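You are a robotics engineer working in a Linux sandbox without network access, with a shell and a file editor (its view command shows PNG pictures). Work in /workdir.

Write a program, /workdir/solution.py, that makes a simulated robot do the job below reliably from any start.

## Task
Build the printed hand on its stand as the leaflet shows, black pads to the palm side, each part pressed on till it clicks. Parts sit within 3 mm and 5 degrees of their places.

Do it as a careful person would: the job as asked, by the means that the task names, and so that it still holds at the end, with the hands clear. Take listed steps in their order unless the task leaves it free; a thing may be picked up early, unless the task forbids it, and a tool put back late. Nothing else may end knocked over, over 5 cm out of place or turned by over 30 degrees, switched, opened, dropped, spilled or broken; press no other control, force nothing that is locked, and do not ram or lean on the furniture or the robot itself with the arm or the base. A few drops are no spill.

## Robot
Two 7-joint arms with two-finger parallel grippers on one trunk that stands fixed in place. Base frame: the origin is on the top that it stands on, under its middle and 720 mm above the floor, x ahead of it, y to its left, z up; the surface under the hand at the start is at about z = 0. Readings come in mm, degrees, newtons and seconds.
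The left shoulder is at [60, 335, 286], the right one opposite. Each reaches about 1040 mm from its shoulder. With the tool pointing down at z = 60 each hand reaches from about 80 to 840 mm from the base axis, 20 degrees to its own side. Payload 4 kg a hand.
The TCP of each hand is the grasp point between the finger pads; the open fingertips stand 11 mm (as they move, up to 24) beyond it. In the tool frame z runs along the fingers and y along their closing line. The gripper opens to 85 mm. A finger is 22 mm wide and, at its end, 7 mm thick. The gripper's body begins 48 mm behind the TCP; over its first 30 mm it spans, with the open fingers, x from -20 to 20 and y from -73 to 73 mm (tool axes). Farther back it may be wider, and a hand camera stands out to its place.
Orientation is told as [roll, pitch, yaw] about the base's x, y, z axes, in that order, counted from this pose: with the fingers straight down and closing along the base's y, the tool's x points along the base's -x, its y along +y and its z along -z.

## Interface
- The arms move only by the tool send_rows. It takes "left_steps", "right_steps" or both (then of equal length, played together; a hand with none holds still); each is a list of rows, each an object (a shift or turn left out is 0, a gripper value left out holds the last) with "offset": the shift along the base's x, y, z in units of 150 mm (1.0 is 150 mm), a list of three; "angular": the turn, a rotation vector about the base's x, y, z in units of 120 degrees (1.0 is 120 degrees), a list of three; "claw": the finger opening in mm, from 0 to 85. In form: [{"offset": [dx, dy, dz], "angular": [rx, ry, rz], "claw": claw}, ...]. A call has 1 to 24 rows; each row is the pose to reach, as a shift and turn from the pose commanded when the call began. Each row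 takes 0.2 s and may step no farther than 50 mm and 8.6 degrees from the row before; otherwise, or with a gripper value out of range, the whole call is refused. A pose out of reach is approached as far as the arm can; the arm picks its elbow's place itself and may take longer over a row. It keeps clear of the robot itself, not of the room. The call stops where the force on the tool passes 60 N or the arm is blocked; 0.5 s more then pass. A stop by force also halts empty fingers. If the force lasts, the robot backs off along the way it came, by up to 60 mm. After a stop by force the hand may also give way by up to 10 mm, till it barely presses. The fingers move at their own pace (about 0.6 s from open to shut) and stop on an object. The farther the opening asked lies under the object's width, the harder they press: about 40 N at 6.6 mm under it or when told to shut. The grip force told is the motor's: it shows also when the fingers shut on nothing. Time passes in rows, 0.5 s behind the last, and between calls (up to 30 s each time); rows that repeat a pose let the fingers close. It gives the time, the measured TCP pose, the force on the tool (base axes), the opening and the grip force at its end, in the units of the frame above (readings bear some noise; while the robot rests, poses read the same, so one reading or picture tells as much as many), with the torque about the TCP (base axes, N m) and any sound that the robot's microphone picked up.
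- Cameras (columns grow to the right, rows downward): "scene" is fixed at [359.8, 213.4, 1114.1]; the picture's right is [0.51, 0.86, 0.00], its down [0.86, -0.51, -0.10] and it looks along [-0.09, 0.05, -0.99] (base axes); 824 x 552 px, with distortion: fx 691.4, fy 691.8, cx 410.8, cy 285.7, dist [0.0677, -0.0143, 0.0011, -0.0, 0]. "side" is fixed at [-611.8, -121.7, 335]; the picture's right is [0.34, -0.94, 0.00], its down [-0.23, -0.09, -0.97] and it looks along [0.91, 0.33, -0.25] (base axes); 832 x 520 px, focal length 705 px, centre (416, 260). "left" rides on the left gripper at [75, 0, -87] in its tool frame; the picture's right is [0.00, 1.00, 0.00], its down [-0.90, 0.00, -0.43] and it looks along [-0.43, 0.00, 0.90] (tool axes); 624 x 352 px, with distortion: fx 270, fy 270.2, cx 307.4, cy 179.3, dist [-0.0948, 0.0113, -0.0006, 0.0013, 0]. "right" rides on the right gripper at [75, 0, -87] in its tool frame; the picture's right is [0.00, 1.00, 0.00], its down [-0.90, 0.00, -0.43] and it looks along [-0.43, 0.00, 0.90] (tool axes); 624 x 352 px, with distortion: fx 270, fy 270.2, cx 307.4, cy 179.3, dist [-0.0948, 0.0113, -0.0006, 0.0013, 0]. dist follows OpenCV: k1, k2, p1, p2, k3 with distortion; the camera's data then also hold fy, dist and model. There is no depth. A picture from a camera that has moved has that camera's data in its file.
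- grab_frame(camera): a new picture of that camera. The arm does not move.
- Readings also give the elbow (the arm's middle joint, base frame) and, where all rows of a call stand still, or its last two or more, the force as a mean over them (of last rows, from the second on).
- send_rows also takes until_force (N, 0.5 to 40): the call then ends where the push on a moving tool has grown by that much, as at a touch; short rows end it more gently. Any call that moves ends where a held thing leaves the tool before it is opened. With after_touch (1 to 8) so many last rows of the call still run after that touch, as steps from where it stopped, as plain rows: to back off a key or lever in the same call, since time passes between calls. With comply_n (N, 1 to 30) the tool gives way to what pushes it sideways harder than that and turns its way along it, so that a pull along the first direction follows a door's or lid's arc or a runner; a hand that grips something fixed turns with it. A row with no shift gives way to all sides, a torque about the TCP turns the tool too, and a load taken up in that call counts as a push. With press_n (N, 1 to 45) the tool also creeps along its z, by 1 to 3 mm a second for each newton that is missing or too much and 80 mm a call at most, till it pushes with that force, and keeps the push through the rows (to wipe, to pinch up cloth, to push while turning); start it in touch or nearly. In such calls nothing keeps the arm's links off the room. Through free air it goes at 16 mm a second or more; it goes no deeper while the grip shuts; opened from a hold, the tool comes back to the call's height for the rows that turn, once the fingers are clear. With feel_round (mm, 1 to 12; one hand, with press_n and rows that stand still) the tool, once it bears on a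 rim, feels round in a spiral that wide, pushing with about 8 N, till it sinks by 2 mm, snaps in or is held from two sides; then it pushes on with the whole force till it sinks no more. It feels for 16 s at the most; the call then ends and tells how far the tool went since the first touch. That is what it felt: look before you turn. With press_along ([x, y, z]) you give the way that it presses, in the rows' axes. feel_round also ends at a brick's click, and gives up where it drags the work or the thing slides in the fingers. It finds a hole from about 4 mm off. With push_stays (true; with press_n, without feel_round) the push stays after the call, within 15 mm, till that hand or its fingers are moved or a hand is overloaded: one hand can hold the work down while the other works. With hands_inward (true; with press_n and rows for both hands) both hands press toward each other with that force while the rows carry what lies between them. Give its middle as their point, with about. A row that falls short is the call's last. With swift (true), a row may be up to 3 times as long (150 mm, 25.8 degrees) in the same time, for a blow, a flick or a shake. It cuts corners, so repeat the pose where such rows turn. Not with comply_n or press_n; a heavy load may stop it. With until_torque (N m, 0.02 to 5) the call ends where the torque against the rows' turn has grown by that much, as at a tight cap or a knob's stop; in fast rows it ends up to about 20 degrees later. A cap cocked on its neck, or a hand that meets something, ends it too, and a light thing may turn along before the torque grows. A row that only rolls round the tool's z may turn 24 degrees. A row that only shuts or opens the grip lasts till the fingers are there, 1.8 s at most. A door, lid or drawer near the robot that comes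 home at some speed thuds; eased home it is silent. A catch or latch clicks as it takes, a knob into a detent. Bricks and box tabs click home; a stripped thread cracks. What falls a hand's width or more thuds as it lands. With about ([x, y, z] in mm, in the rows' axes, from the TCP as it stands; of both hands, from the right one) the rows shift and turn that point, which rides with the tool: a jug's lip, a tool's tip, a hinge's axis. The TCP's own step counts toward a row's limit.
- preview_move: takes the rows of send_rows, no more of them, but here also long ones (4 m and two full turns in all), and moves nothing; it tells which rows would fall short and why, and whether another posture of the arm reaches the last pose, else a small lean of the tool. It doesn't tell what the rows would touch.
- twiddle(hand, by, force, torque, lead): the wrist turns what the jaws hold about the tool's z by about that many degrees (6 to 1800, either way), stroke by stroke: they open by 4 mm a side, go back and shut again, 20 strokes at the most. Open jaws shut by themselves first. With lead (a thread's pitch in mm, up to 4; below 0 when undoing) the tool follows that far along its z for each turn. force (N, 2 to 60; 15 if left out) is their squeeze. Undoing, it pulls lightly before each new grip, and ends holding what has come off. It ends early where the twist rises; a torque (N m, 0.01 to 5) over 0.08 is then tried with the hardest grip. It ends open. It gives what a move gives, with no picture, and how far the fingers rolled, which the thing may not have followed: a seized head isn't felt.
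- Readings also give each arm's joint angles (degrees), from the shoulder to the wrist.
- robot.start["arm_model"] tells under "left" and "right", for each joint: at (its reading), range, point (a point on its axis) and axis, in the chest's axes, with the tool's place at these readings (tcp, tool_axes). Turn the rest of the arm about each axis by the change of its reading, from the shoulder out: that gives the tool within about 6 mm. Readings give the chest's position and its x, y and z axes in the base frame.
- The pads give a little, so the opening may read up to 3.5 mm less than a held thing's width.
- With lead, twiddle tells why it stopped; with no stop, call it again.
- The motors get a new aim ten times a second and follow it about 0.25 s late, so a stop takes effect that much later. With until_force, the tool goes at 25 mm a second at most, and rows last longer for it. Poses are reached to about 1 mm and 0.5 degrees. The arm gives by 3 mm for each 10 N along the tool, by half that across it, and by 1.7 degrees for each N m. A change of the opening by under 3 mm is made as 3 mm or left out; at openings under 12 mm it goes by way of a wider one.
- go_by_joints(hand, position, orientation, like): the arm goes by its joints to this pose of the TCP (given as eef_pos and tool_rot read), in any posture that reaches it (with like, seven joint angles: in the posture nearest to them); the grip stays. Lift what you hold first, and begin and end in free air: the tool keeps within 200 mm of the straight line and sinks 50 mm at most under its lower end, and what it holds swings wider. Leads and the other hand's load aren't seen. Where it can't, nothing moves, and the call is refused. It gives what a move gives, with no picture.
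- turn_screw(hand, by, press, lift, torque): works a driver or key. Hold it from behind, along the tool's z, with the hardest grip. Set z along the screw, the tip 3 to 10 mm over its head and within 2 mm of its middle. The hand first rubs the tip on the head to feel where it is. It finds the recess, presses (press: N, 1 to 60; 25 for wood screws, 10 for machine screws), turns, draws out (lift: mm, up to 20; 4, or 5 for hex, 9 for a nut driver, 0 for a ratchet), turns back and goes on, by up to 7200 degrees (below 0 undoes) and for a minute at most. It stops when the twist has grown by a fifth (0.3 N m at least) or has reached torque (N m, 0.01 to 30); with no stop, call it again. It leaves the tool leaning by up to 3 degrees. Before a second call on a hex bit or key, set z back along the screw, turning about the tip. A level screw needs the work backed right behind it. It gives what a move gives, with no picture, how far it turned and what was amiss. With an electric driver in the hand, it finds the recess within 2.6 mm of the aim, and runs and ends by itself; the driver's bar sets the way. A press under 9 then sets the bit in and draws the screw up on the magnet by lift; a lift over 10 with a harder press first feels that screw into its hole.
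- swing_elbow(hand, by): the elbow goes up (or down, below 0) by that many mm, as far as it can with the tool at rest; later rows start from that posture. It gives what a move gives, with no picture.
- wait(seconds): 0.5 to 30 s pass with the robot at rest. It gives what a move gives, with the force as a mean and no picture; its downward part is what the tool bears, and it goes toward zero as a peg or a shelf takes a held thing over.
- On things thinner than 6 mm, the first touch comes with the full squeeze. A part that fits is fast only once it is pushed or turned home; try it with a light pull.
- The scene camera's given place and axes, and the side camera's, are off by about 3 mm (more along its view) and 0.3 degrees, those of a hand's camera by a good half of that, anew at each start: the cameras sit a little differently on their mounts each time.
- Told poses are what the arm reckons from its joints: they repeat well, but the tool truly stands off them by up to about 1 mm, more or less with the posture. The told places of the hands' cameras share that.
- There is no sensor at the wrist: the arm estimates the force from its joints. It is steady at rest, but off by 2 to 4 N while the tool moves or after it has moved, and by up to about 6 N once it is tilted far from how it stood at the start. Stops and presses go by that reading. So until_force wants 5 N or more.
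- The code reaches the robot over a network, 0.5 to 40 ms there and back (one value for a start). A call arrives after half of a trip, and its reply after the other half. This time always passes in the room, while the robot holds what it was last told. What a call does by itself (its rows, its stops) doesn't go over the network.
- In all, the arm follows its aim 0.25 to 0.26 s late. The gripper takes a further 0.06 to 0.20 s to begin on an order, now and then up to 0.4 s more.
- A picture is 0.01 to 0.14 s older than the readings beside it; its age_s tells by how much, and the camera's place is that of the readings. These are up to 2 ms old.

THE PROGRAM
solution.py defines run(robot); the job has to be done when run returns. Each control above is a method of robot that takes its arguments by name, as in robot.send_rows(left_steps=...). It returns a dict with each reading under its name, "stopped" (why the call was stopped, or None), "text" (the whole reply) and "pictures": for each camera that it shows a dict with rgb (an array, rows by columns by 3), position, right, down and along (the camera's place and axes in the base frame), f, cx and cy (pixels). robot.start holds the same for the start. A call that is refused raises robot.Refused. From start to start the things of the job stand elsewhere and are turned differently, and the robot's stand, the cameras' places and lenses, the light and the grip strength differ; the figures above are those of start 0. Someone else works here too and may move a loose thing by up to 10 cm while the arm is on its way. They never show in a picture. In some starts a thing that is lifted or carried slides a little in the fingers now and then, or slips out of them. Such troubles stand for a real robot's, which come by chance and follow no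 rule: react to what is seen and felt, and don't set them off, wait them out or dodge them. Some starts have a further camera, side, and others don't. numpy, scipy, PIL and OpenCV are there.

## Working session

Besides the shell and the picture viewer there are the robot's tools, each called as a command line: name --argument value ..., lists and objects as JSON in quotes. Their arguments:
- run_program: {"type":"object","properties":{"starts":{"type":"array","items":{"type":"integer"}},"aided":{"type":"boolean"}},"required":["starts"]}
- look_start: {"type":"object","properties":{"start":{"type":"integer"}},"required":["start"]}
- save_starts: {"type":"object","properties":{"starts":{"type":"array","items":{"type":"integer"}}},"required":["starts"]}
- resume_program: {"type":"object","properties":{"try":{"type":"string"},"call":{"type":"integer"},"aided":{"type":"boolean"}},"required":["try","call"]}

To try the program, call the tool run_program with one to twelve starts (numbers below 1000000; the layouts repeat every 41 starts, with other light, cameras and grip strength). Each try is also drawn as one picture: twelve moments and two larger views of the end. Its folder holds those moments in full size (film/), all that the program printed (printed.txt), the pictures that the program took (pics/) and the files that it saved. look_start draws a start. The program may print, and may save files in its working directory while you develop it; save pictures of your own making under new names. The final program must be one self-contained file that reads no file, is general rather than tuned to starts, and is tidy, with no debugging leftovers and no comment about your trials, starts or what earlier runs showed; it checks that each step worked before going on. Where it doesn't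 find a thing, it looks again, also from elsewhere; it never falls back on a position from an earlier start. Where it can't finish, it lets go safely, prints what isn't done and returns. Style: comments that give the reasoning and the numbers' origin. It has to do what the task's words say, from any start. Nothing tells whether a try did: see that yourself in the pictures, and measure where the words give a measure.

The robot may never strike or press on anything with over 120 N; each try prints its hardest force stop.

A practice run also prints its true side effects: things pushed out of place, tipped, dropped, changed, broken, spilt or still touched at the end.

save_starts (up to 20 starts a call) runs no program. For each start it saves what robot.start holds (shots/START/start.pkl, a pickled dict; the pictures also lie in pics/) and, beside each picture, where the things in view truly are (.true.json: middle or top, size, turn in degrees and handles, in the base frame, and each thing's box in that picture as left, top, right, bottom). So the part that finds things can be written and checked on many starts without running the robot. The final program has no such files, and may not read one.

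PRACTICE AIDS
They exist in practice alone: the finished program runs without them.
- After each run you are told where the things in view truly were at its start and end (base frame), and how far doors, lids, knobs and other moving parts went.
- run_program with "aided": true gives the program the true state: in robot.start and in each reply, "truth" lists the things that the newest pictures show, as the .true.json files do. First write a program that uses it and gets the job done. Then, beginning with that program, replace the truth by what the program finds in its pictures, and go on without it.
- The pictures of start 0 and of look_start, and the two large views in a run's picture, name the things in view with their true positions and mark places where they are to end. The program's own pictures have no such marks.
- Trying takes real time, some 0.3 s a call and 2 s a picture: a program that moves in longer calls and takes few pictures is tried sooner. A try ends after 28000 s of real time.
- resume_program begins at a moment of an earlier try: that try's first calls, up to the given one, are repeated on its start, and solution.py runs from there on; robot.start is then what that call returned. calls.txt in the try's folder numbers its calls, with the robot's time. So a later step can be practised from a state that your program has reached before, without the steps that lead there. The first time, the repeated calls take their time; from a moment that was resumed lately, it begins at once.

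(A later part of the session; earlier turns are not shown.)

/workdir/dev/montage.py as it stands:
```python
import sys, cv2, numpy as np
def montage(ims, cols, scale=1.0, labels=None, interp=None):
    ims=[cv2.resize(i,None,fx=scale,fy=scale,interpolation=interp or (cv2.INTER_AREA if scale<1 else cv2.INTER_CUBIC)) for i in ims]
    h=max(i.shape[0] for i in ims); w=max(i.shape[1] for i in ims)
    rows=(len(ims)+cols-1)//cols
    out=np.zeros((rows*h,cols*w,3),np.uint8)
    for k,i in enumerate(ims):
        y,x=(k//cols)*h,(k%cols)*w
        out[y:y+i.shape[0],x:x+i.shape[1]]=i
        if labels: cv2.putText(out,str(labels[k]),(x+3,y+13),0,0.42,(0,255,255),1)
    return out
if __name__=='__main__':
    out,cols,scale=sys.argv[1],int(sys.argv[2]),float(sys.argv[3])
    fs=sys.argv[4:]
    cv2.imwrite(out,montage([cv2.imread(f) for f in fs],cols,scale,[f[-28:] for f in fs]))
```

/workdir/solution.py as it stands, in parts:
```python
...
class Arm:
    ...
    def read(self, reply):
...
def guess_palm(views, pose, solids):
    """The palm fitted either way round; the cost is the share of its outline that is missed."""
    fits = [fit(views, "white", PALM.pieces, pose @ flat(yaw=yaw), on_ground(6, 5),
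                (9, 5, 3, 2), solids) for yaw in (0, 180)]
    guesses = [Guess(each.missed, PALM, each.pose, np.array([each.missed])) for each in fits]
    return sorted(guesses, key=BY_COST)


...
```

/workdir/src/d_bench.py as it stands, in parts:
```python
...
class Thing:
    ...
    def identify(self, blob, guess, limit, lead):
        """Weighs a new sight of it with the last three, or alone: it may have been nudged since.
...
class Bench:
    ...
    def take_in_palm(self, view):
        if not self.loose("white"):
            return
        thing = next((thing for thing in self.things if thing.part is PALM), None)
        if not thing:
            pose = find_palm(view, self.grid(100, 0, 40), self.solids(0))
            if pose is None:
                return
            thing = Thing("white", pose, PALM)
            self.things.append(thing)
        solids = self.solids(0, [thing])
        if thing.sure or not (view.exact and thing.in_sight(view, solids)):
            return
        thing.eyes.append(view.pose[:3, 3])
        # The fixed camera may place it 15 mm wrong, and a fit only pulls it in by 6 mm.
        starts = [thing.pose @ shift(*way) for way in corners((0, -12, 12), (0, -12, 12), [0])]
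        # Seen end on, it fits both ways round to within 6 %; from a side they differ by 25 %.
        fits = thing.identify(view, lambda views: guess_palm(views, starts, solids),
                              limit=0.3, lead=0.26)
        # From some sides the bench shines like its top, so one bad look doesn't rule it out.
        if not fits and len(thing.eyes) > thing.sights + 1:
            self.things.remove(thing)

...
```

```bash
cd /workdir && cat src/f_job.py; cat dev/tsv.py dev/tpm3.py dev/tsc.py
```

```text
# ------------------------------------------------------------------------ job

TRIES = 12      # at one part; a stop on the bench takes one, and so does each setback
ROUND = 24      # so many looks with the hand cameras cover the whole bench


class Job:
    """The work itself, each step checked before the next."""

    def __init__(self, robot):
        self.bench = Bench(robot)
        self.plan = Planner(self.bench)
        self.lens = {arm: View(robot.start["pictures"][arm.side]) for arm in self.bench.arms}
        self.busy = None        # the arm that is away from its rest
        self.overviews = []     # the first, wide pictures
        self.looks = 0

    # Getting about.

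    def rest(self, arm):
        if not self.travel(arm, self.plan.rests[arm][0]):
            raise Setback(f"the {arm.side} arm finds no way to its rest")
        self.busy = None

    def travel(self, arm, goal, opening=None):
        """Takes the hand to the goal, its fingers as narrow as may be; tells if there was a way."""
        if self.busy not in (arm, None):
            self.rest(self.busy)
        if opening and opening < arm.opening - 3:
            arm.fingers(opening)
        # The robot has its own idea of a clear way; a leg that it refuses is planned round.
        solids, refused = self.plan.obstacles(arm, resting=False), []
        while len(refused) < 4 and (route := self.plan.route(arm, goal, solids, refused)):
            self.busy = arm
            try:
                for pose, joints in route:
                    arm.swing(pose, joints)
            except self.bench.robot.Refused:
                refused.append(np.array([arm.joints, joints]))
                continue
            if opening and opening > arm.opening + 3:
                arm.fingers(opening)
            return True
        return False

    # Finding things.

    def get_bearings(self):
        """Finds the stand and the leaflet, and with them where the arms may go."""
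        bench, views = self.bench, self.overviews
        views += [bench.picture(arm) for arm in [None] + bench.arms]
        # At 350 mm the fingers are well above the leaflet, the tallest thing on the bench. An
        # arm may hide the stand, so they draw in and then part till it shows.
        for turn, draw in ((0, 0), (0, 120), (20, 0)):
            for arm in bench.arms:
                polar = arm.polar(arm.aim[None])
                polar[0, :2] += turn * arm.outward, -draw
                polar[0, 1:3] = np.maximum(polar[0, 1:3], (260, 350))
                arm.move(arm.line(arm.unpolar(polar)[0]), WIDE)
            views += [bench.picture(arm) for arm in [None] + bench.arms]
            found = (pose for pose in map(find_stand, views[-6:]) if pose is not None)
            bench.stand = next(found, None)
            if bench.stand is not None:
                break
        else:
            raise DeadEnd("the stand isn't to be seen")
        bench.leaflet = find_leaflet(views, bench.stand)
        for arm in bench.arms:
            self.plan.choose_rest(arm)

    def get_ready(self):
        """Takes the arms out of the fixed camera's view, and then calibrates their own."""
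        bench, views = self.bench, self.overviews
        # The arm that is farther out goes first, so that the other needn't pass it.
        for arm in sorted(bench.arms, key=lambda arm: -arm.aim[1, 3] * arm.outward):
            self.rest(arm)
        views.append(bench.picture())
        bench.leaflet = find_leaflet(views, bench.stand)
        for view in views[::-1]:
            bench.take_in(view)
        for arm in bench.arms:
            if arm.stand is None:
                self.calibrate(arm)
        views.clear()

    def calibrate(self, arm):
        """Views of the stand from four sides tell how the camera sits, and where the stand is."""
        bench, views = self.bench, []
        sides = np.array([bench.stand @ flat(yaw=yaw) for yaw in range(0, 360, 90)])
        sides = sides[np.argsort(arm.polar(sides @ DOWN)[:, 3])]    # the wrist turns one way
        # Where the hand can't be right over the stand, it gets as near to that as it can.
        shifts = itertools.product((0, -30, 30, -70), (0, -35, 35), (0, 40), (0, -25, 25, -45, 45))
        shifts = np.array([flat(yaw=yaw) @ shift(x + 10, y, z)
                           for x, y, z, yaw in sorted(shifts, key=lambda each: np.abs(each).sum())])
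        # The first, high view makes sure of what stands round about before the hand goes low.
        for side, height in zip(sides[[0, 0, 1, 2, 3]], (300, 85, 125, 85, 125)):
            tools = side @ shifts @ shift(z=height) @ DOWN
            tools = tools[self.plan.room_to_look(arm, tools) > 12]
            if any(self.travel(arm, tool, WIDE) for tool in tools[:3]):
                views.append(bench.picture(arm))
                if len(views) == 1:
                    self.overviews += views
                    bench.leaflet = find_leaflet(self.overviews, bench.stand)
                    bench.take_in(views[0])
        if len(views) < 3:
            raise Setback(f"the {arm.side} hand can't get round the stand")
        solids = [solid for thing in bench.things for solid in thing.solids(1)]
        # The fixed camera may place it 15 mm wrong, about as much as a fit pulls in.
        start = next(pose for pose in (find_stand(views[0]), bench.stand) if pose is not None)
        # The mounts are off by some 2 mm (more along the view) and 0.2 degrees.
        best = fit(views, "white", STAND, start, (8, 8, 0.7, 0.1, 0.1, 2), (16, 9, 5, 3, 2, 2),
                   solids, (2, 2, 3, 0.2, 0.2, 0.25))
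        if best.missed > 0.3:       # a true fit misses under 10 %, a false one half or more
            raise Setback("the stand doesn't show clearly")
        arm.mount = arm.mount @ best.mount
        arm.stand = shift(z=best.pose[2, 3]) @ flat(*best.pose[:2, 3], yaw_of(best.pose))
        bench.stand = flat(*best.pose[:2, 3], yaw_of(best.pose))
        for view in views[1:]:
            bench.take_in(view)

    def look_from_best(self, spots, worth):
        # Till the palm is found, the fingers stay above its height.
        lowest = 130 if self.bench.loose("white") and not self.bench.coloured("white") else 85
        for arm, tool in self.plan.best_views(self.lens, spots, worth, lowest, self.busy)[:6]:
            if self.travel(arm, tool, WIDE):
                self.bench.look(arm)
                return True
        return False

    def inspect(self, things):
        """Looks at the things from where their sides show that haven't been seen yet."""
        headings = np.exp(1j * np.radians(range(0, 360, 30)))

        def shown(thing, eyes):
            """How well each side shows; beyond 220 mm a pad gets too small in the picture."""
            away = np.reshape(eyes, (-1, 3)) - thing.middle()
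            square = unit(away)[:, :2] @ np.array([headings.real, headings.imag])
            return np.clip(square, 0, 0.65) * np.minimum(220 / length(away), 1)[:, None] ** 2

        def worth(eyes):
            news = [shown(thing, eyes) - 0.9 * shown(thing, thing.eyes).max(0, initial=0)
                    for thing in things]
            return np.maximum(news, 0).sum(2).T

        screens = [self.bench.solids(1, [thing]) for thing in things]
        return self.look_from_best([(thing.extent(solids), solids)
                                    for thing, solids in zip(things, screens)], worth)

    def search(self):
        """Looks at as much as it can of the bench that is still unseen, the nearer part first."""
        bench, solids = self.bench, self.bench.solids(0)
        points = bench.unseen[distance(bench.unseen, solids) > 10]
        hand = (self.busy or bench.arms[0]).aim
        far = length(points - bench.stand[:3, 3]) + length(points - hand[:3, 3])
        points = points[np.argsort(far + self.plan.chance.uniform(0, 300, len(points)))]
        near, others = points[:25], points[25:]
        if len(near) and not self.look_from_best([(point + PATCH, solids) for point in near],
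                                                 lambda eyes: length(eyes[:, None] - near) < 450):
            bench.unseen = others

    def survey(self, part):
        """Looks round till the part is known for sure; at first, till all of them are."""
        bench = self.bench
        for turn in range(5 * ROUND):
            if turn % ROUND == 0:
                bench.unseen = bench.grid(40, 15, 20)
            if turn and turn % (2 * ROUND) == 0:    # every other round starts afresh
                bench.things = [thing for thing in bench.things if thing.colour != part.colour]
            if turn % 8 == 0:       # by then the arms hide other places from the fixed camera
                bench.look()
            wanted = PARTS if self.looks < ROUND and not bench.built else [part]
            colours = {each.colour for each in wanted if not bench.find(each)}
            if not colours:
                return bench.find(part)
            self.looks += 1
            doubtful = [thing for thing in bench.things
                        if not thing.sure and thing.colour in colours and len(thing.eyes) < 12]
            # Now and then it searches even so, lest a stubborn doubt take up all the looks.
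            if not (doubtful and turn % 8 < 7 and self.inspect(doubtful)):
                self.search()
        raise DeadEnd(f"the {part.name} isn't to be found")

    # Handling parts.

    def recheck(self, arm, thing):
        """Measures the thing from close by; someone may have moved it meanwhile."""
        view, solids = self.bench.picture(arm), self.bench.solids(0, [thing])
        best = fit([view], thing.colour, thing.part.pieces, thing.pose, on_ground(2, 4), (7, 4, 2),
                   solids)
        if best.missed < 0.6:
            thing.pose = best.pose
        elif screened(thing.extent(solids), view.pose[:3, 3], solids).mean() < 0.3:
            # A fallen part that lies tilted on the plate's edge is placed up to 8 mm wrong from
            # afar. A wider search mends that; its grip has to be planned anew all the same.
            best = fit([view], thing.colour, thing.part.pieces, thing.pose, on_ground(5, 10),
                       (18, 12, 7, 4, 2), solids)
            thing.pose = best.pose
            if thing.standing() or best.missed > 0.5:
                self.bench.things.remove(thing)
                self.bench.take_in(view)
            raise Setback(f"the {thing.part.name} isn't where it was")

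    def lift(self, thing, way):
        """Takes the thing; tells False, with nothing touched, if no route leads to it."""
        arm, part = way.arm, thing.part
        if not self.travel(arm, backed_off(thing.pose @ way.grip.tool), way.opening):
            return False
        self.recheck(arm, thing)
        self.plan.tried.append((part, arm, thing.pose @ way.grip.tool))
        try:
            if arm.touch(thing.pose @ way.grip.tool, 10):
                self.bench.things.remove(thing)
                raise Setback(f"the fingers met something on their way to the {part.name}")
            self.recheck(arm, thing)
            if length((thing.pose @ way.grip.tool - arm.pose)[:3, 3]) > 1.2:
                arm.move(arm.line(thing.pose @ way.grip.tool, step=5))
            self.bench.things.remove(thing)
            arm.fingers(0)
            # The pads give by up to 3.5 mm; across its corners a link is 3.4 mm wider.
            if not part.width - 4 < arm.opening < way.grip.width + (2 if way.grip.direct else 6):
                arm.fingers(way.opening)
                raise Setback(f"the fingers didn't close squarely on the {part.name}")
            # The jaws centre and square the part; only its place along them stays as it was.
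            arm.held, arm.hold = part, inverse(way.grip.tool)
            arm.hold[[0, 2], 3] = (inverse(arm.pose) @ thing.pose)[[0, 2], 3]
        finally:
            arm.move(arm.line(backed_off(arm.aim), step=14))
        return True

    def measure_hold(self, arm):
        """Finds out whether the part has slid in the fingers, and to where."""
        if not arm.holding():
            raise Setback(f"the {arm.held.name} has slipped out")
        pose = find_held(self.bench.picture(arm), arm)
        if pose is not None:
            arm.hold = inverse(arm.pose) @ pose

    def carry(self, arm, pose):
        """Brings the held part to the pose and measures it in the fingers there."""
        if not self.travel(arm, pose @ inverse(arm.hold)):
            raise Setback(f"no clear way for the {arm.held.name}")
        self.measure_hold(arm)

    def let_go(self, arm, opening):
        arm.fingers(opening)
        arm.held = None
        arm.move(arm.line(backed_off(arm.aim), step=14))

    def set_down(self, arm, pose, opening):
        part = arm.held
        self.carry(arm, backed_off(pose @ inverse(arm.hold)) @ arm.hold)
        if not arm.touch(shift(z=8) @ pose @ inverse(arm.hold), 8):
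            arm.touch(raised(shift(z=-6) @ pose @ inverse(arm.hold), 0.5), 6, step=2)
        self.bench.things.append(Thing(part.colour, pose, part))
        self.let_go(arm, opening)
        self.bench.look(arm)

    def press_on(self, arm):
        """Sets the held part on its peg and pushes till it clicks."""
        part = arm.held
        seat = arm.stand @ part.seat

        def tool(height):
            return shift(z=height) @ seat @ inverse(arm.hold)

        def height():
            return (arm.pose @ arm.hold - seat)[2, 3]

        self.carry(arm, shift(z=part.hover) @ seat)
        arm.move(arm.line(tool(part.hover - 3)))
        arm.sounds.clear()
        if not arm.touch(tool(part.socket + 6), 8):
            for _ in range(3):
                if length((arm.pose - tool(0))[:2, 3]) > 0.6:
                    arm.move([tool(part.socket + 6)])
            arm.touch(tool(-12), 6)
        if height() < -9 and part.under:
            self.bench.built.remove(part.under)
            arm.move(arm.line(tool(part.hover), step=10))
            raise Setback(f"the {part.under.name} has come off again")
        # The peg's chamfer takes up 1.5 mm; farther off, the part comes to rest on its top.
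        if part.socket / 2 < height() < part.socket + 5:
            arm.press(20, 1, feel_round=5)
        if not arm.clicked() and height() > part.socket - 3:
            arm.move(arm.line(tool(part.hover), step=10))
            raise Setback(f"the {part.name} doesn't go onto its peg")
        for force in (28, 36):      # push fits take up to 24 N
            if not arm.clicked():
                arm.press(force, 2.4)
        # One that is jammed would pull those under it apart; let go, it rights itself.
        self.let_go(arm, part.width + 12)
        if not arm.clicked():
            self.bench.things.append(Thing(part.colour, seat, part, sure=True))
            raise Setback(f"the {part.name} didn't click")
        self.bench.built.append(part)

    def move_aside(self, thing, keep_off=None):
        """Puts the thing on a free spot; tells whether there was a way to do that."""
        ways = self.plan.ways_to_lift(thing, grips_for(thing))
        for way, pose in self.plan.stopovers(thing, ways, keep_off):
            goal = backed_off(pose @ way.grip.tool)
            if self.plan.can_carry(thing, way, goal) and self.lift(thing, way):
                self.set_down(way.arm, pose, way.opening)
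                return True
        return False

    def add(self, part):
        """One go at the part: presses it on, or first moves it or what is in its way."""
        bench = self.bench
        thing = self.survey(part)
        others = sorted((other for other in bench.things if other.sure and other is not thing),
                        key=lambda other: length(other.middle() - thing.middle()))
        seated = part.solids(bench.stand @ part.seat, 0)
        if any(distance(other.extent([]), seated).min() < 20 and self.move_aside(other)
               for other in others):
            return
        for way in self.plan.direct_ways(thing, self.busy)[:4]:
            goal = shift(z=part.hover) @ way.arm.stand @ part.seat @ way.grip.tool
            if self.plan.can_carry(thing, way, goal) and self.lift(thing, way):
                self.press_on(way.arm)
                return
        # A leaning hand comes low over the bench for some 130 mm.
        if not (self.move_aside(thing)
                or any(length(other.middle() - thing.middle()) < 130
                       and self.move_aside(other, thing.middle()) for other in others)):
            bench.things.remove(thing)
            raise Setback(f"the {part.name} can't be gripped where it is")

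    def empty_hands(self):
        """Stands what a hand still holds on the bench, where it can be looked at afresh."""
        for arm in self.bench.arms:
            part, pose = arm.held, arm.pose @ arm.hold
            if not part:
                continue
            arm.fingers(0)
            if not arm.holding():
                arm.held, seat = None, arm.stand @ part.seat
                if length((pose - seat)[:2, 3]) < 5:    # it may have dropped onto its peg
                    self.bench.things.append(Thing(part.colour, seat, part, sure=True))
                continue
            way = Way(0, arm, Grip(inverse(arm.hold), arm.opening, False), arm.opening + 17)
            for _, spot in self.plan.stopovers(Thing(part.colour, pose, part), [way]):
                if self.travel(arm, backed_off(spot @ way.grip.tool)):
                    self.set_down(arm, spot, way.opening)
                    break
            else:
                arm.touch(shift(z=-arm.aim[2, 3]) @ arm.aim, 6)
                self.let_go(arm, way.opening)

    def work(self):
        bench = self.bench
        self.get_bearings()
        tries = Counter()
        while bench.missing():
            part = bench.missing()[0]
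            tries[part] += 1
            if tries[part] > TRIES:
                raise DeadEnd(f"the {part.name} isn't on after {TRIES} tries")
            try:
                self.empty_hands()
                if any(arm.stand is None for arm in bench.arms):
                    self.get_ready()
                self.add(part)
            except Setback as setback:
                print(f"Setback: {setback}.")

    def withdraw(self):
        self.empty_hands()
        if self.busy:
            self.rest(self.busy)


def run(robot):
    job = Job(robot)
    for stage in (job.work, job.withdraw):
        try:
            stage()
        except (Setback, DeadEnd, robot.Refused) as trouble:
            print(f"Stopped: {trouble}.")
    left = [part.name for part in job.bench.missing()]
    print("Not pressed on: " + ", ".join(left) + "." if left else "The hand is built.")
from un import *
import seq
def one(run):
    u=Un(run); e=u.calib(); b=u.b; true={t.part:t for t in b.things}; b.things=[]; C=seq.calls(run)
    k=next(i for i,c in enumerate(C) if i>45 and c[0]=='s' and '_' not in c and C[i+1][0]=='s' and '_' not in C[i+1]); last=max(int(c[:3]) for c in C[:k] if '_' in c)
    hist=[]
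    for f in u.F[u.first:]:
        if int(f[:3])>last: break
        b.take_in(u.view(f))
        hist.append({p:'S' if b.find(p) else '?' if p in true and any(t.colour==p.colour and length((t.middle()-true[p].middle())[:2])<25 for t in b.things) else '.' for p in PARTS})
    out=[run+' extra '+str([(t.colour,t.middle()[:2].round().tolist(),len(t.eyes)) for t in b.things if not t.sure])]
    for p in PARTS:
        s=''.join(h[p] for h in hist)
        if 'S' not in s[:30]: out.append(f"   {p.name:18} {true[p].middle()[:2].round().tolist() if p in true else None} {s}")
    return '\n'.join(out)
from multiprocessing import Pool
for l in Pool(2).imap(one,sys.argv[1:]): print(l,flush=True)
from un import *
import seq
def one(d):
    run=d.split('/')[-1]
    if '12318' in run: return None
    u=Un(run); e=u.calib(); b=u.b; C=seq.calls(run); out=[]; t=b.find(PALM)
    k=next(i for i,c in enumerate(C) if i>45 and c[0]=='s' and '_' not in c); last=max(int(c[:3]) for c in C[:k] if '_' in c)
    S=b.solids(0,[t]); seen=[]
    for f in u.F[u.first:]:
        if int(f[:3])>=last or 'scene' in f: continue
        v=u.view(f)
        if not t.in_sight(v,S): continue
        seen=seen[-3:]+[v]; G=guess_palm(seen,[t.pose@shift(*w) for w in corners((0,-12,12),(0,-12,12),[0])],S)
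        G.sort(key=lambda g:abs(wrap(yaw_of(g.pose)-yaw_of(t.pose))))
        eye=moved(inverse(t.pose),[v.pose[:3,3]])[0]-(0,0,68); fy=unit(eye)[1]
        br=lambda P:np.median(sample(v.channel('white'),v.pixels(moved(G[0].pose,P))))
        out.append((G[0].cost,G[1].cost,G[0].costs[-1],G[1].costs[-1],fy,br(corners((-25,-12,0,12,25),[13.5*np.sign(fy)],[68.5]))/br(corners((-24,0,24),(-8,8),[84]))))
        if len(out)>5: break
    return run[9:],out
from multiprocessing import Pool
R=[r for r in Pool(2,maxtasksperchild=1).map(one,[d for k in('019','020','022','023','027') for d in sorted(glob.glob(f'/workdir/runs/{k}_*'))],1) if r]
A=np.array([x for r in R for x in r[1]]); print(len(A),'true cost pct',np.percentile(A[:,0],[50,90,97,100]),'single',np.percentile(A[:,2],[50,90,97,100]))
print('single lead',np.sort(A[:,3]-A[:,2])[:12],np.percentile(A[:,3]-A[:,2],[25,50,75]))
print('mean lead n>1',np.sort([x[1]-x[0] for r in R for x in r[1][1:]])[:12])
print('pad',np.sort(A[A[:,4]<-.25,5])[-6:],'back',np.sort(A[A[:,4]>.25,5])[:6])
print('side lead',np.sort((A[:,3]-A[:,2])[A[:,4]<-.25])[:6],np.sort((A[:,3]-A[:,2])[A[:,4]>.25])[:6])
from un import *
def one(d):
    run=d.split('/')[-1]; u=Un(run); b=u.b; t=b.find(PALM); S=b.solids(0,[t])
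    sc=[i for i,f in enumerate(u.F) if 'scene' in f]; i=next(i for i,k in zip(sc,sc[1:]) if k-i>6)
    v=u.view(u.F[i]); s=find_stand(v); p=find_palm(v,b.grid(100,0,40),S) if t else None
    es=None if s is None else (s-b.stand)[:2,3]; ep=None if p is None else (p-t.pose)[:2,3]
    f=lambda e:'-' if e is None else '%.0f'%length(e)
    return f'{run[9:]}:{f(es)}/{f(ep)}/{f(None if es is None or ep is None else ep-es)}'
from multiprocessing import Pool
print(' '.join(Pool(2).map(one,[d for k in('019','020','022','023','027') for d in sorted(glob.glob(f'/workdir/runs/{k}_*'))])))
```

```bash
cd /workdir && export OMP_NUM_THREADS=1 OPENBLAS_NUM_THREADS=1 && python - <<'E'
p='src/d_bench.py'
s=open(p).read()
a='''        # Seen end on, it fits both ways round to within 6 %; from a side they differ by 25 %.
        fits = thing.identify(view, lambda views: guess_palm(views, starts, solids),
                              limit=0.3, lead=0.26)
'''
b='''        # Seen end on, it fits both ways round to within 10 %; from a side they differ by 25 %.
        fits = thing.identify(view, lambda views: guess_palm(views, starts, solids),
                              limit=0.38, lead=0.33)
'''
assert a in s
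open(p,'w').write(s.replace(a,b))
E
python dev/build.py && awk 'length>100' solution.py | wc -l && cd dev && time python tsv.py 027_start16423 020_start4106 019_start76 022_start8215 && time python tsc.py
```

```text
1895 lines
0
027_start16423 extra []
020_start4106 extra [('green', [403.0, 181.0], 3), ('blue', [374.0, 256.0], 3)]
   palm               [167.0, 387.0] ?????????????????????????????????????????????????SSSSSS
019_start76 extra []
   palm               [91.0, 179.0] ????????????????????????????????????SSSSSSSSSSSSSSSSSSSSS
   blue fingertip     [334.0, 209.0] ???????????...?????????????????????SSSSSSSSSSSSSSSSSSSSSS
022_start8215 extra []
   palm               [372.0, 275.0] ???????????????????????????????????SSSS
101:1/1/1 67:5/-/- 72:3/3/2 73:6/-/- 75:7/-/- 76:1/1/1 77:7/9/2 79:0/2/2 80:2/1/2 84:2/3/2 4103:4/4/2 4104:2/3/2 4106:4/2/2 4108:11/-/- 4116:5/3/3 4120:3/3/1 4125:8/7/1 4128:7/-/- 4133:6/4/2 4137:3/-/- 4140:3/3/1 8201:10/8/4 8210:7/6/2 8212:6/-/- 8213:6/7/1 8214:7/6/1 8215:7/8/2 8217:5/6/1 8225:10/10/0 8226:4/4/2 8237:3/-/- 12300:1/2/1 12305:13/-/- 12307:4/3/1 12309:2/3/1 12311:9/12/3 12318:5/-/- 12321:10/9/1 12322:4/3/1 12323:12/11/3 12324:10/10/2 12327:-/2/- 12329:2/3/1 16400:5/6/1 16402:5/6/1 16411:5/7/3 16418:5/-/- 16419:5/5/1 16423:13/15/4 16426:8/8/0 16429:12/11/1 16430:3/4/1 16440:-/-/-
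real	0m58.729s
user	1m46.959s
sys	0m0.929s

real	1m21.691s
user	2m30.304s
sys	0m2.334s
```

```bash
cd /workdir && export OMP_NUM_THREADS=1 OPENBLAS_NUM_THREADS=1 && head -20 dev/un.py && cat dev/build.py && cat dev/sol.py
```

```text
"""replay pictures of an unaided run"""
from fake import *
import os,re
class Un:
    def __init__(s,run):
        s.d='/workdir/runs/'+run+'/pics/'; n=int(run.split('start')[1])%41; s.n=n
        r=Fake(n); j=FJob(r); j.n=n; j.log=['']; j.rest=lambda a:None; j.get_bearings(); s.b=j.bench; s.j=j
        s.F=[os.path.basename(f)[:-5] for f in sorted(glob.glob(s.d+'*.json'),key=lambda f:int(os.path.basename(f).split('_')[0])) if 'true' not in f]
        s.F=[f for f in s.F if not f.startswith('000')]
    def view(s,name):
        f=s.d+name+'.json'; pic=dict(json.load(open(f)),rgb=cv2.imread(f[:-4]+'png')[...,::-1]); side=name.split('_')[1]
        if side=='scene': return View(pic)
        a=s.b.arms[side=='right']; return View(pic,finger_solids(camera_pose(pic)@inverse(a.camera),85),a)
    def calib(s):
        b=s.b; sc=[i for i,f in enumerate(s.F) if 'scene' in f]; i=next(i for i,k in zip(sc,sc[1:]) if k-i>6); e=sc[sc.index(i)+1]; s.first=i
        for a in b.arms:
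            V=[s.view(f) for f in s.F[i+1:e] if a.side in f]
            best=fit(V,"white",STAND,b.stand,(8,8,0.7,0.1,0.1,2),(16,9,5,3,2,2),[x for t in b.things for x in t.solids(1)],(2,2,3,0.2,0.2,0.25))
            a.mount=best.mount; a.stand=shift(z=best.pose[2,3])@flat(*best.pose[:2,3],yaw_of(best.pose))
        return e
import sys,glob,os
os.chdir('/workdir')
def text(): return '\n\n'.join(open(f).read().rstrip('\n')+'\n' for f in sorted(glob.glob('src/*.py')))
if __name__=='__main__':
    t=text()
    for extra in sys.argv[1:]: t+='\n\n'+open(f'dev/{extra}.py').read()
    open('solution.py','w').write(t); compile(t,'solution.py','exec'); print(t.count('\n'),'lines')
import sys,glob,json,pickle,time
sys.path.insert(0,'/workdir/dev')
for _f in sorted(glob.glob('/workdir/src/*.py')): exec(compile(open(_f).read(),_f,'exec'))
from montage import montage
from lay import truth
np.set_printoptions(suppress=True,precision=2,linewidth=190)
def start(s): return pickle.load(open(f'/workdir/shots/{s}/start.pkl','rb'))
def xyyaw(p): return np.r_[p[:2,3],yaw_of(p)]
def six(p): return np.r_[p[:3,3],spin_of(p)]
def overlay(view,items,centre=None,size=None,zoom=1):
    im=np.clip(view.rgb[...,::-1],0,255).astype(np.uint8); o=np.zeros(2)
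    if centre is not None:
        c=view.pixels([centre])[0]; o=np.round(c)-size//2
        im=cv2.warpAffine(im,np.float32([[1,0,-o[0]],[0,1,-o[1]]]),(size,size))
    im=cv2.resize(im,None,fx=zoom,fy=zoom,interpolation=cv2.INTER_CUBIC)
    for pieces,pose,col in items:
        pts,n,sg=rim(view,view.pose,pieces,pose)
        if not len(pts): continue
        P=moved(pose,pts)
        for p,ok in zip((view.pixels(P)-o+.5)*zoom-.5,view.shows(P)):
            x,y=np.round(p).astype(int)
            if ok and 0<=x<im.shape[1] and 0<=y<im.shape[0]: im[y:y+1+(zoom<2),x:x+1+(zoom<2)]=col
    return im
def show(ims,cols,scale=1,labels=None): cv2.imwrite('/workdir/v/m.png',montage(ims,cols,scale,labels))
BYNAME={{'palm':'white palm','thumb link':'red thumb link','thumb tip':'red thumb tip'}.get(p.name,p.name):p for p in PARTS}
def tpose(t): return shift(z=t['foot_top_z'][0] if 'foot_top_z' in t else 0)@flat(*t['centre'][:2],t['yaw'])@shift(-14.3*('palm' in t['name']))
```

run_program --starts '[20523,20506,20535,20515,20532,20534,20508,20528,20537,20512]'

```text
start 20523: the program ran to its end; ended at 964 s after 481 calls; force stops 0; side effects: none; picture: runs/028_start20523/film.png
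truly, at the start (base frame, mm): white palm middle [475.0, 553.0, 47.0], turned -45.0 degrees; long yellow link middle [-18.0, 142.0, 21.0], turned 35.0 degrees; long green link middle [419.0, 382.0, 25.0], turned -15.0 degrees; long blue link middle [383.0, 183.0, 26.0], turned -86.0 degrees; long orange link middle [176.0, 106.0, 24.0], turned -119.0 degrees; red thumb link middle [645.0, 330.0, 22.0], turned 22.0 degrees; short yellow link middle [380.0, 356.0, 16.0], turned 120.0 degrees; short green link middle [211.0, -35.0, 18.0], turned 64.0 degrees; short blue link middle [145.0, 319.0, 19.0], turned 36.0 degrees; short orange link middle [165.0, 158.0, 18.0], turned 154.0 degrees; red thumb tip middle [40.0, 75.0, 15.0], turned 179.0 degrees; yellow fingertip middle [91.0, -142.0, 12.0], turned -87.0 degrees; green fingertip middle [380.0, 275.0, 13.0], turned -52.0 degrees; blue fingertip middle [202.0, 308.0, 13.0], turned -32.0 degrees; orange fingertip middle [432.0, 309.0, 13.0], turned -5.0 degrees; leaflet middle [481.0, 77.0, 133.0], turned -137.0 degrees
truly, at the end (base frame, mm): white palm middle [285.0, 190.0, 73.0], turned -135.0 degrees; long yellow link middle [320.0, 225.0, 131.0], turned -135.0 degrees; long green link middle [303.0, 208.0, 135.0], turned -135.0 degrees; long blue link middle [287.0, 192.0, 136.0], turned -135.0 degrees; long orange link middle [270.0, 175.0, 134.0], turned -135.0 degrees; red thumb link middle [250.0, 155.0, 88.0], turned -135.0 degrees; short yellow link middle [320.0, 225.0, 157.0], turned -135.0 degrees; short green link middle [303.0, 208.0, 167.0], turned -136.0 degrees; short blue link middle [287.0, 192.0, 171.0], turned -135.0 degrees; short orange link middle [270.0, 175.0, 166.0], turned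 -135.0 degrees; red thumb tip middle [250.0, 155.0, 115.0], turned -135.0 degrees; yellow fingertip middle [320.0, 225.0, 174.0], turned -136.0 degrees; green fingertip middle [303.0, 208.0, 188.0], turned -135.0 degrees; blue fingertip middle [287.0, 192.0, 193.0], turned -135.0 degrees; orange fingertip middle [270.0, 175.0, 186.0], turned -135.0 degrees; leaflet middle [481.0, 77.0, 133.0], turned -137.0 degrees
Setback: stopped (right hand): the held thing left the tool; the commanded pose is now the measured one.
Setback: stopped (right hand): the held thing left the tool; the commanded pose is now the measured one.
The hand is built.

start 20506: the program ran to its end; ended at 563 s after 209 calls; force stops 0; side effects: none; picture: runs/028_start20506/film.png
truly, at the start (base frame, mm): white palm middle [175.0, 375.0, 47.0], turned -58.0 degrees; long yellow link middle [303.0, -302.0, 21.0], turned -16.0 degrees; long green link middle [292.0, 250.0, 25.0], turned 29.0 degrees; long blue link middle [274.0, -122.0, 26.0], turned -158.0 degrees; long orange link middle [153.0, -440.0, 24.0], turned 35.0 degrees; red thumb link middle [235.0, -76.0, 22.0], turned 163.0 degrees; short yellow link middle [409.0, -8.0, 16.0], turned -170.0 degrees; short green link middle [293.0, 183.0, 18.0], turned -65.0 degrees; short blue link middle [432.0, -297.0, 19.0], turned -177.0 degrees; short orange link middle [217.0, -290.0, 18.0], turned 31.0 degrees; red thumb tip middle [261.0, -362.0, 15.0], turned -52.0 degrees; yellow fingertip middle [222.0, -147.0, 12.0], turned -100.0 degrees; green fingertip middle [403.0, 181.0, 13.0], turned 28.0 degrees; blue fingertip middle [374.0, 255.0, 13.0], turned -69.0 degrees; orange fingertip middle [386.0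, 67.0, 13.0], turned 49.0 degrees; leaflet middle [549.0, 52.0, 133.0], turned -90.0 degrees
truly, at the end (base frame, mm): white palm middle [175.0, 375.0, 47.0], turned -58.0 degrees; long yellow link middle [303.0, -302.0, 21.0], turned -16.0 degrees; long green link middle [292.0, 250.0, 25.0], turned 29.0 degrees; long blue link middle [274.0, -122.0, 26.0], turned -158.0 degrees; long orange link middle [153.0, -440.0, 24.0], turned 35.0 degrees; red thumb link middle [235.0, -76.0, 22.0], turned 163.0 degrees; short yellow link middle [409.0, -8.0, 16.0], turned -170.0 degrees; short green link middle [293.0, 183.0, 18.0], turned -65.0 degrees; short blue link middle [432.0, -297.0, 19.0], turned -177.0 degrees; short orange link middle [217.0, -290.0, 18.0], turned 31.0 degrees; red thumb tip middle [261.0, -362.0, 15.0], turned -52.0 degrees; yellow fingertip middle [222.0, -147.0, 12.0], turned -100.0 degrees; green fingertip middle [403.0, 181.0, 13.0], turned 28.0 degrees; blue fingertip middle [374.0, 255.0, 13.0], turned -69.0 degrees; orange fingertip middle [386.0, 67.0, 13.0], turned 49.0 degrees
Stopped: the palm isn't to be found.
Not pressed on: palm, thumb link, thumb tip, long yellow link, long orange link, long green link, long blue link, short yellow link, short orange link, short green link, short blue link, yellow fingertip, orange fingertip, green fingertip, blue fingertip.

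start 20535: the program ran to its end; ended at 1026 s after 505 calls; force stops 0; side effects: none; picture: runs/028_start20535/film.png
truly, at the start (base frame, mm): white palm middle [105.0, 183.0, 47.0], turned 18.0 degrees; long yellow link middle [246.0, -21.0, 21.0], turned -177.0 degrees; long green link middle [166.0, 402.0, 25.0], turned 33.0 degrees; long blue link middle [331.0, 39.0, 26.0], turned -180.0 degrees; long orange link middle [173.0, -290.0, 24.0], turned 172.0 degrees; red thumb link middle [161.0, 316.0, 22.0], turned 121.0 degrees; short yellow link middle [205.0, 443.0, 16.0], turned -3.0 degrees; short green link middle [206.0, -14.0, 18.0], turned -85.0 degrees; short blue link middle [336.0, 158.0, 19.0], turned 102.0 degrees; short orange link middle [333.0, -298.0, 18.0], turned 38.0 degrees; red thumb tip middle [205.0, -372.0, 15.0], turned 171.0 degrees; yellow fingertip middle [233.0, -139.0, 12.0], turned -160.0 degrees; green fingertip middle [205.0, -77.0, 13.0], turned 76.0 degrees; blue fingertip middle [334.0, 209.0, 13.0], turned 94.0 degrees; orange fingertip middle [111.0, 80.0, 13.0], turned 84.0 degrees; leaflet middle [495.0, 107.0, 133.0], turned -84.0 degrees
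truly, at the end (base frame, mm): white palm middle [217.0, 86.0, 73.0], turned -90.0 degrees; long yellow link middle [217.0, 135.0, 131.0], turned -90.0 degrees; long green link middle [217.0, 112.0, 135.0], turned -90.0 degrees; long blue link middle [217.0, 88.0, 136.0], turned -90.0 degrees; long orange link middle [217.0, 65.0, 134.0], turned -90.0 degrees; red thumb link middle [217.0, 36.0, 88.0], turned -90.0 degrees; short yellow link middle [217.0, 135.0, 157.0], turned -90.0 degrees; short green link middle [217.0, 112.0, 167.0], turned -90.0 degrees; short blue link middle [217.0, 88.0, 171.0], turned -90.0 degrees; short orange link middle [217.0, 65.0, 166.0], turned -90.0 degrees; red thumb tip middle [217.0, 36.0, 115.0], turned -90.0 degrees; yellow fingertip middle [217.0, 135.0, 174.0], turned -90.0 degrees; green fingertip middle [217.0, 112.0, 188.0], turned -90.0 degrees; blue fingertip middle [217.0, 88.0, 193.0], turned -90.0 degrees; orange fingertip middle [217.0, 65.0, 186.0], turned -90.0 degrees
Setback: stopped (left hand): the held thing left the tool; the commanded pose is now the measured one.
The hand is built.

start 20515: the program ran to its end; ended at 889 s after 417 calls; force stops 0; side effects: none; picture: runs/028_start20515/film.png
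truly, at the start (base frame, mm): white palm middle [372.0, 261.0, 47.0], turned -88.0 degrees; long yellow link middle [388.0, -286.0, 21.0], turned -172.0 degrees; long green link middle [380.0, -190.0, 25.0], turned -3.0 degrees; long blue link middle [276.0, -344.0, 26.0], turned -100.0 degrees; long orange link middle [305.0, -493.0, 24.0], turned -157.0 degrees; red thumb link middle [231.0, -41.0, 22.0], turned -176.0 degrees; short yellow link middle [117.0, 252.0, 16.0], turned 86.0 degrees; short green link middle [345.0, -379.0, 18.0], turned 17.0 degrees; short blue link middle [130.0, -236.0, 19.0], turned -169.0 degrees; short orange link middle [213.0, -328.0, 18.0], turned 174.0 degrees; red thumb tip middle [177.0, -402.0, 15.0], turned 31.0 degrees; yellow fingertip middle [379.0, -132.0, 12.0], turned 152.0 degrees; green fingertip middle [256.0, -247.0, 13.0], turned 84.0 degrees; blue fingertip middle [180.0, -61.0, 13.0], turned 55.0 degrees; orange fingertip middle [377.0, -327.0, 13.0], turned 153.0 degrees; leaflet middle [532.0, -41.0, 133.0], turned -96.0 degrees
truly, at the end (base frame, mm): white palm middle [267.0, -164.0, 73.0], turned -90.0 degrees; long yellow link middle [267.0, -115.0, 131.0], turned -90.0 degrees; long green link middle [267.0, -138.0, 135.0], turned -90.0 degrees; long blue link middle [267.0, -162.0, 136.0], turned -90.0 degrees; long orange link middle [267.0, -185.0, 134.0], turned -90.0 degrees; red thumb link middle [267.0, -214.0, 88.0], turned -90.0 degrees; short yellow link middle [267.0, -115.0, 157.0], turned -90.0 degrees; short green link middle [267.0, -138.0, 167.0], turned -90.0 degrees; short blue link middle [267.0, -162.0, 171.0], turned -90.0 degrees; short orange link middle [267.0, -185.0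, 166.0], turned -90.0 degrees; red thumb tip middle [267.0, -214.0, 115.0], turned -90.0 degrees; yellow fingertip middle [267.0, -115.0, 174.0], turned -90.0 degrees; green fingertip middle [267.0, -138.0, 188.0], turned -90.0 degrees; blue fingertip middle [267.0, -162.0, 193.0], turned -90.0 degrees; orange fingertip middle [267.0, -185.0, 186.0], turned -90.0 degrees
Setback: the green fingertip isn't where it was.
The hand is built.

start 20532: the program ran to its end; ended at 828 s after 395 calls; force stops 0; side effects: none; picture: runs/028_start20532/film.png
truly, at the start (base frame, mm): white palm middle [277.0, 392.0, 47.0], turned 68.0 degrees; long yellow link middle [245.0, 259.0, 21.0], turned -58.0 degrees; long green link middle [455.0, 428.0, 25.0], turned -30.0 degrees; long blue link middle [255.0, 40.0, 26.0], turned -44.0 degrees; long orange link middle [117.0, -82.0, 24.0], turned -26.0 degrees; red thumb link middle [118.0, 527.0, 22.0], turned -104.0 degrees; short yellow link middle [158.0, 366.0, 16.0], turned 29.0 degrees; short green link middle [145.0, 27.0, 18.0], turned 159.0 degrees; short blue link middle [418.0, -267.0, 19.0], turned -121.0 degrees; short orange link middle [215.0, -333.0, 18.0], turned 172.0 degrees; red thumb tip middle [325.0, 39.0, 15.0], turned -1.0 degrees; yellow fingertip middle [248.0, -13.0, 12.0], turned 19.0 degrees; green fingertip middle [239.0, -99.0, 13.0], turned 160.0 degrees; blue fingertip middle [184.0, 88.0, 13.0], turned -143.0 degrees; orange fingertip middle [309.0, 276.0, 13.0], turned -68.0 degrees; leaflet middle [523.0, 169.0, 133.0], turned -99.0 degrees
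truly, at the end (base frame, mm): white palm middle [267.0, 136.0, 73.0], turned -90.0 degrees; long yellow link middle [267.0, 185.0, 131.0], turned -90.0 degrees; long green link middle [267.0, 162.0, 135.0], turned -90.0 degrees; long blue link middle [267.0, 138.0, 136.0], turned -90.0 degrees; long orange link middle [267.0, 115.0, 134.0], turned -90.0 degrees; red thumb link middle [267.0, 86.0, 88.0], turned -90.0 degrees; short yellow link middle [267.0, 185.0, 157.0], turned -90.0 degrees; short green link middle [267.0, 162.0, 167.0], turned -90.0 degrees; short blue link middle [267.0, 138.0, 171.0], turned -89.0 degrees; short orange link middle [267.0, 115.0, 166.0], turned -89.0 degrees; red thumb tip middle [267.0, 86.0, 115.0], turned -90.0 degrees; yellow fingertip middle [267.0, 185.0, 174.0], turned -90.0 degrees; green fingertip middle [267.0, 162.0, 188.0], turned -90.0 degrees; blue fingertip middle [267.0, 138.0, 193.0], turned -91.0 degrees; orange fingertip middle [267.0, 115.0, 186.0], turned -89.0 degrees
The hand is built.

start 20534: the program ran to its end; ended at 939 s after 477 calls; force stops 0; side effects: none; picture: runs/028_start20534/film.png
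truly, at the start (base frame, mm): white palm middle [278.0, 565.0, 47.0], turned -69.0 degrees; long yellow link middle [153.0, -204.0, 21.0], turned 135.0 degrees; long green link middle [292.0, 278.0, 25.0], turned -5.0 degrees; long blue link middle [270.0, 31.0, 26.0], turned -127.0 degrees; long orange link middle [14.0, 75.0, 24.0], turned 168.0 degrees; red thumb link middle [338.0, 381.0, 22.0], turned 90.0 degrees; short yellow link middle [237.0, 301.0, 16.0], turned 98.0 degrees; short green link middle [242.0, 75.0, 18.0], turned -26.0 degrees; short blue link middle [104.0, 182.0, 19.0], turned 11.0 degrees; short orange link middle [102.0, 138.0, 18.0], turned -43.0 degrees; red thumb tip middle [186.0, -61.0, 15.0], turned -37.0 degrees; yellow fingertip middle [318.0, -145.0, 12.0], turned -117.0 degrees; green fingertip middle [186.0, 305.0, 13.0], turned -26.0 degrees; blue fingertip middle [124.0, 406.0, 13.0], turned 79.0 degrees; orange fingertip middle [287.0, 68.0, 13.0], turned 179.0 degrees; leaflet middle [496.0, 137.0, 133.0], turned -90.0 degrees
truly, at the end (base frame, mm): white palm middle [217.0, 186.0, 73.0], turned -90.0 degrees; long yellow link middle [217.0, 235.0, 131.0], turned -89.0 degrees; long green link middle [217.0, 212.0, 135.0], turned -90.0 degrees; long blue link middle [217.0, 188.0, 136.0], turned -90.0 degrees; long orange link middle [217.0, 165.0, 134.0], turned -90.0 degrees; red thumb link middle [217.0, 136.0, 88.0], turned -90.0 degrees; short yellow link middle [217.0, 235.0, 157.0], turned -89.0 degrees; short green link middle [217.0, 212.0, 167.0], turned -90.0 degrees; short blue link middle [217.0, 188.0, 171.0], turned -90.0 degrees; short orange link middle [217.0, 165.0, 166.0], turned -89.0 degrees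; red thumb tip middle [217.0, 136.0, 115.0], turned -89.0 degrees; yellow fingertip middle [217.0, 235.0, 174.0], turned -89.0 degrees; green fingertip middle [217.0, 212.0, 188.0], turned -90.0 degrees; blue fingertip middle [217.0, 188.0, 193.0], turned -90.0 degrees; orange fingertip middle [217.0, 165.0, 186.0], turned -89.0 degrees
The hand is built.

start 20508: the program ran to its end; ended at 1044 s after 482 calls; force stops 0; side effects: none; picture: runs/028_start20508/film.png
truly, at the start (base frame, mm): white palm middle [198.0, 704.0, 47.0], turned 118.0 degrees; long yellow link middle [293.0, 362.0, 21.0], turned 126.0 degrees; long green link middle [316.0, 581.0, 25.0], turned 73.0 degrees; long blue link middle [174.0, -126.0, 26.0], turned 62.0 degrees; long orange link middle [394.0, -147.0, 24.0], turned -33.0 degrees; red thumb link middle [344.0, 366.0, 22.0], turned 85.0 degrees; short yellow link middle [214.0, 432.0, 16.0], turned 56.0 degrees; short green link middle [231.0, -233.0, 18.0], turned -52.0 degrees; short blue link middle [251.0, -162.0, 19.0], turned 62.0 degrees; short orange link middle [349.0, 236.0, 18.0], turned 140.0 degrees; red thumb tip middle [316.0, 53.0, 15.0], turned 79.0 degrees; yellow fingertip middle [345.0, 162.0, 12.0], turned 27.0 degrees; green fingertip middle [231.0, 363.0, 13.0], turned -73.0 degrees; blue fingertip middle [334.0, 283.0, 13.0], turned -167.0 degrees; orange fingertip middle [137.0, 411.0, 13.0], turned -52.0 degrees; leaflet middle [499.0, 219.0, 133.0], turned -85.0 degrees
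truly, at the end (base frame, mm): white palm middle [217.0, 236.0, 73.0], turned -90.0 degrees; long yellow link middle [217.0, 285.0, 131.0], turned -91.0 degrees; long green link middle [217.0, 262.0, 135.0], turned -90.0 degrees; long blue link middle [217.0, 238.0, 136.0], turned -90.0 degrees; red thumb link middle [217.0, 186.0, 88.0], turned -90.0 degrees; short yellow link middle [217.0, 285.0, 157.0], turned -91.0 degrees; short green link middle [217.0, 262.0, 167.0], turned -90.0 degrees; short blue link middle [217.0, 238.0, 171.0], turned -90.0 degrees; short orange link middle [217.0, 215.0, 166.0], turned -90.0 degrees; red thumb tip middle [217.0, 186.0, 115.0], turned -90.0 degrees; yellow fingertip middle [217.0, 285.0, 174.0], turned -90.0 degrees; green fingertip middle [217.0, 262.0, 188.0], turned -90.0 degrees; blue fingertip middle [217.0, 238.0, 193.0], turned -90.0 degrees; orange fingertip middle [217.0, 215.0, 186.0], turned -91.0 degrees
The hand is built.

start 20528: the program ran to its end; ended at 985 s after 470 calls; force stops 0; side effects: none; picture: runs/028_start20528/film.png
truly, at the start (base frame, mm): white palm middle [173.0, 591.0, 47.0], turned 176.0 degrees; long yellow link middle [127.0, 196.0, 21.0], turned 149.0 degrees; long green link middle [23.0, 247.0, 25.0], turned -53.0 degrees; long blue link middle [120.0, -250.0, 26.0], turned -16.0 degrees; long orange link middle [329.0, -310.0, 24.0], turned 76.0 degrees; red thumb link middle [302.0, 143.0, 22.0], turned -125.0 degrees; short yellow link middle [86.0, 180.0, 16.0], turned 144.0 degrees; short green link middle [371.0, -130.0, 18.0], turned 98.0 degrees; short blue link middle [137.0, 149.0, 19.0], turned 24.0 degrees; short orange link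 middle [196.0, -343.0, 18.0], turned 175.0 degrees; red thumb tip middle [270.0, -22.0, 15.0], turned 178.0 degrees; yellow fingertip middle [235.0, -120.0, 12.0], turned -167.0 degrees; green fingertip middle [291.0, 187.0, 13.0], turned -161.0 degrees; blue fingertip middle [86.0, 86.0, 13.0], turned -180.0 degrees; orange fingertip middle [191.0, 301.0, 13.0], turned 38.0 degrees; leaflet middle [478.0, 160.0, 133.0], turned -87.0 degrees
truly, at the end (base frame, mm): white palm middle [217.0, 86.0, 73.0], turned -90.0 degrees; long yellow link middle [217.0, 135.0, 131.0], turned -90.0 degrees; long green link middle [217.0, 112.0, 135.0], turned -91.0 degrees; long blue link middle [217.0, 88.0, 136.0], turned -91.0 degrees; long orange link middle [217.0, 65.0, 134.0], turned -91.0 degrees; red thumb link middle [217.0, 36.0, 88.0], turned -90.0 degrees; short yellow link middle [217.0, 135.0, 157.0], turned -90.0 degrees; short green link middle [217.0, 112.0, 167.0], turned -90.0 degrees; short blue link middle [217.0, 88.0, 171.0], turned -90.0 degrees; short orange link middle [217.0, 65.0, 166.0], turned -90.0 degrees; red thumb tip middle [217.0, 36.0, 115.0], turned -90.0 degrees; yellow fingertip middle [217.0, 135.0, 174.0], turned -91.0 degrees; green fingertip middle [217.0, 112.0, 188.0], turned -90.0 degrees; blue fingertip middle [217.0, 88.0, 193.0], turned -90.0 degrees; orange fingertip middle [217.0, 65.0, 186.0], turned -90.0 degrees
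Setback: stopped (right hand): the held thing left the tool; the commanded pose is now the measured one.
The hand is built.

start 20537: the program ran to its end; ended at 800 s after 420 calls; force stops 0; side effects: none; picture: runs/028_start20537/film.png
truly, at the start (base frame, mm): white palm middle [238.0, 395.0, 47.0], turned -82.0 degrees; long yellow link middle [128.0, 50.0, 21.0], turned -102.0 degrees; long green link middle [377.0, 277.0, 25.0], turned -162.0 degrees; long blue link middle [62.0, -131.0, 26.0], turned 108.0 degrees; red thumb link middle [206.0, 100.0, 22.0], turned 37.0 degrees; short yellow link middle [427.0, 350.0, 16.0], turned 39.0 degrees; short green link middle [-9.0, 95.0, 18.0], turned -120.0 degrees; short blue link middle [366.0, 112.0, 19.0], turned -140.0 degrees; short orange link middle [39.0, 102.0, 18.0], turned -109.0 degrees; red thumb tip middle [79.0, 222.0, 15.0], turned 176.0 degrees; yellow fingertip middle [152.0, 130.0, 12.0], turned 30.0 degrees; green fingertip middle [253.0, -27.0, 13.0], turned -69.0 degrees; blue fingertip middle [260.0, 298.0, 13.0], turned -75.0 degrees; orange fingertip middle [509.0, 264.0, 13.0], turned 168.0 degrees; leaflet middle [446.0, -58.0, 133.0], turned -125.0 degrees
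truly, at the end (base frame, mm): white palm middle [285.0, 190.0, 73.0], turned -135.0 degrees; long yellow link middle [320.0, 225.0, 131.0], turned -135.0 degrees; long green link middle [303.0, 208.0, 135.0], turned -135.0 degrees; long blue link middle [287.0, 192.0, 136.0], turned -135.0 degrees; long orange link middle [270.0, 175.0, 134.0], turned -135.0 degrees; red thumb link middle [250.0, 155.0, 88.0], turned -136.0 degrees; short yellow link middle [320.0, 225.0, 157.0], turned -135.0 degrees; short green link middle [303.0, 208.0, 167.0], turned -136.0 degrees; short blue link middle [287.0, 192.0, 171.0], turned -135.0 degrees; short orange link middle [270.0, 175.0, 166.0], turned -135.0 degrees; red thumb tip middle [250.0, 155.0, 115.0], turned -135.0 degrees; yellow fingertip middle [320.0, 225.0, 174.0], turned -135.0 degrees; green fingertip middle [303.0, 208.0, 188.0], turned -136.0 degrees; blue fingertip middle [287.0, 192.0, 193.0], turned -134.0 degrees; orange fingertip middle [270.0, 175.0, 186.0], turned -135.0 degrees; leaflet middle [446.0, -58.0, 133.0], turned -125.0 degrees
The hand is built.

start 20512: the program ran to its end; ended at 837 s after 402 calls; force stops 0; side effects: none; picture: runs/028_start20512/film.png
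truly, at the start (base frame, mm): white palm middle [323.0, 492.0, 47.0], turned -22.0 degrees; long yellow link middle [186.0, 71.0, 21.0], turned -176.0 degrees; long green link middle [241.0, 176.0, 25.0], turned 4.0 degrees; long blue link middle [280.0, -197.0, 26.0], turned 71.0 degrees; long orange link middle [221.0, -366.0, 24.0], turned 29.0 degrees; red thumb link middle [336.0, 151.0, 22.0], turned 144.0 degrees; short yellow link middle [184.0, -90.0, 16.0], turned -134.0 degrees; short green link middle [287.0, -137.0, 18.0], turned -142.0 degrees; short blue link middle [327.0, -215.0, 19.0], turned -127.0 degrees; short orange link middle [165.0, -229.0, 18.0], turned 173.0 degrees; red thumb tip middle [395.0, -307.0, 15.0], turned -32.0 degrees; yellow fingertip middle [188.0, -10.0, 12.0], turned -149.0 degrees; green fingertip middle [298.0, 282.0, 13.0], turned -20.0 degrees; blue fingertip middle [290.0, 358.0, 13.0], turned 53.0 degrees; orange fingertip middle [89.0, 28.0, 13.0], turned -143.0 degrees; leaflet middle [536.0, 5.0, 133.0], turned -89.0 degrees
truly, at the end (base frame, mm): white palm middle [267.0, 36.0, 73.0], turned -90.0 degrees; long yellow link middle [267.0, 85.0, 131.0], turned -90.0 degrees; long green link middle [267.0, 62.0, 135.0], turned -90.0 degrees; long blue link middle [267.0, 38.0, 136.0], turned -90.0 degrees; long orange link middle [267.0, 15.0, 134.0], turned -89.0 degrees; red thumb link middle [267.0, -14.0, 88.0], turned -90.0 degrees; short yellow link middle [267.0, 85.0, 157.0], turned -90.0 degrees; short green link middle [267.0, 62.0, 167.0], turned -90.0 degrees; short blue link middle [267.0, 38.0, 171.0], turned -90.0 degrees; short orange link middle [267.0, 15.0, 166.0], turned -90.0 degrees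; red thumb tip middle [267.0, -14.0, 115.0], turned -90.0 degrees; yellow fingertip middle [267.0, 85.0, 174.0], turned -90.0 degrees; green fingertip middle [267.0, 62.0, 188.0], turned -90.0 degrees; blue fingertip middle [267.0, 38.0, 193.0], turned -90.0 degrees; orange fingertip middle [267.0, 15.0, 186.0], turned -90.0 degrees
The hand is built.
```

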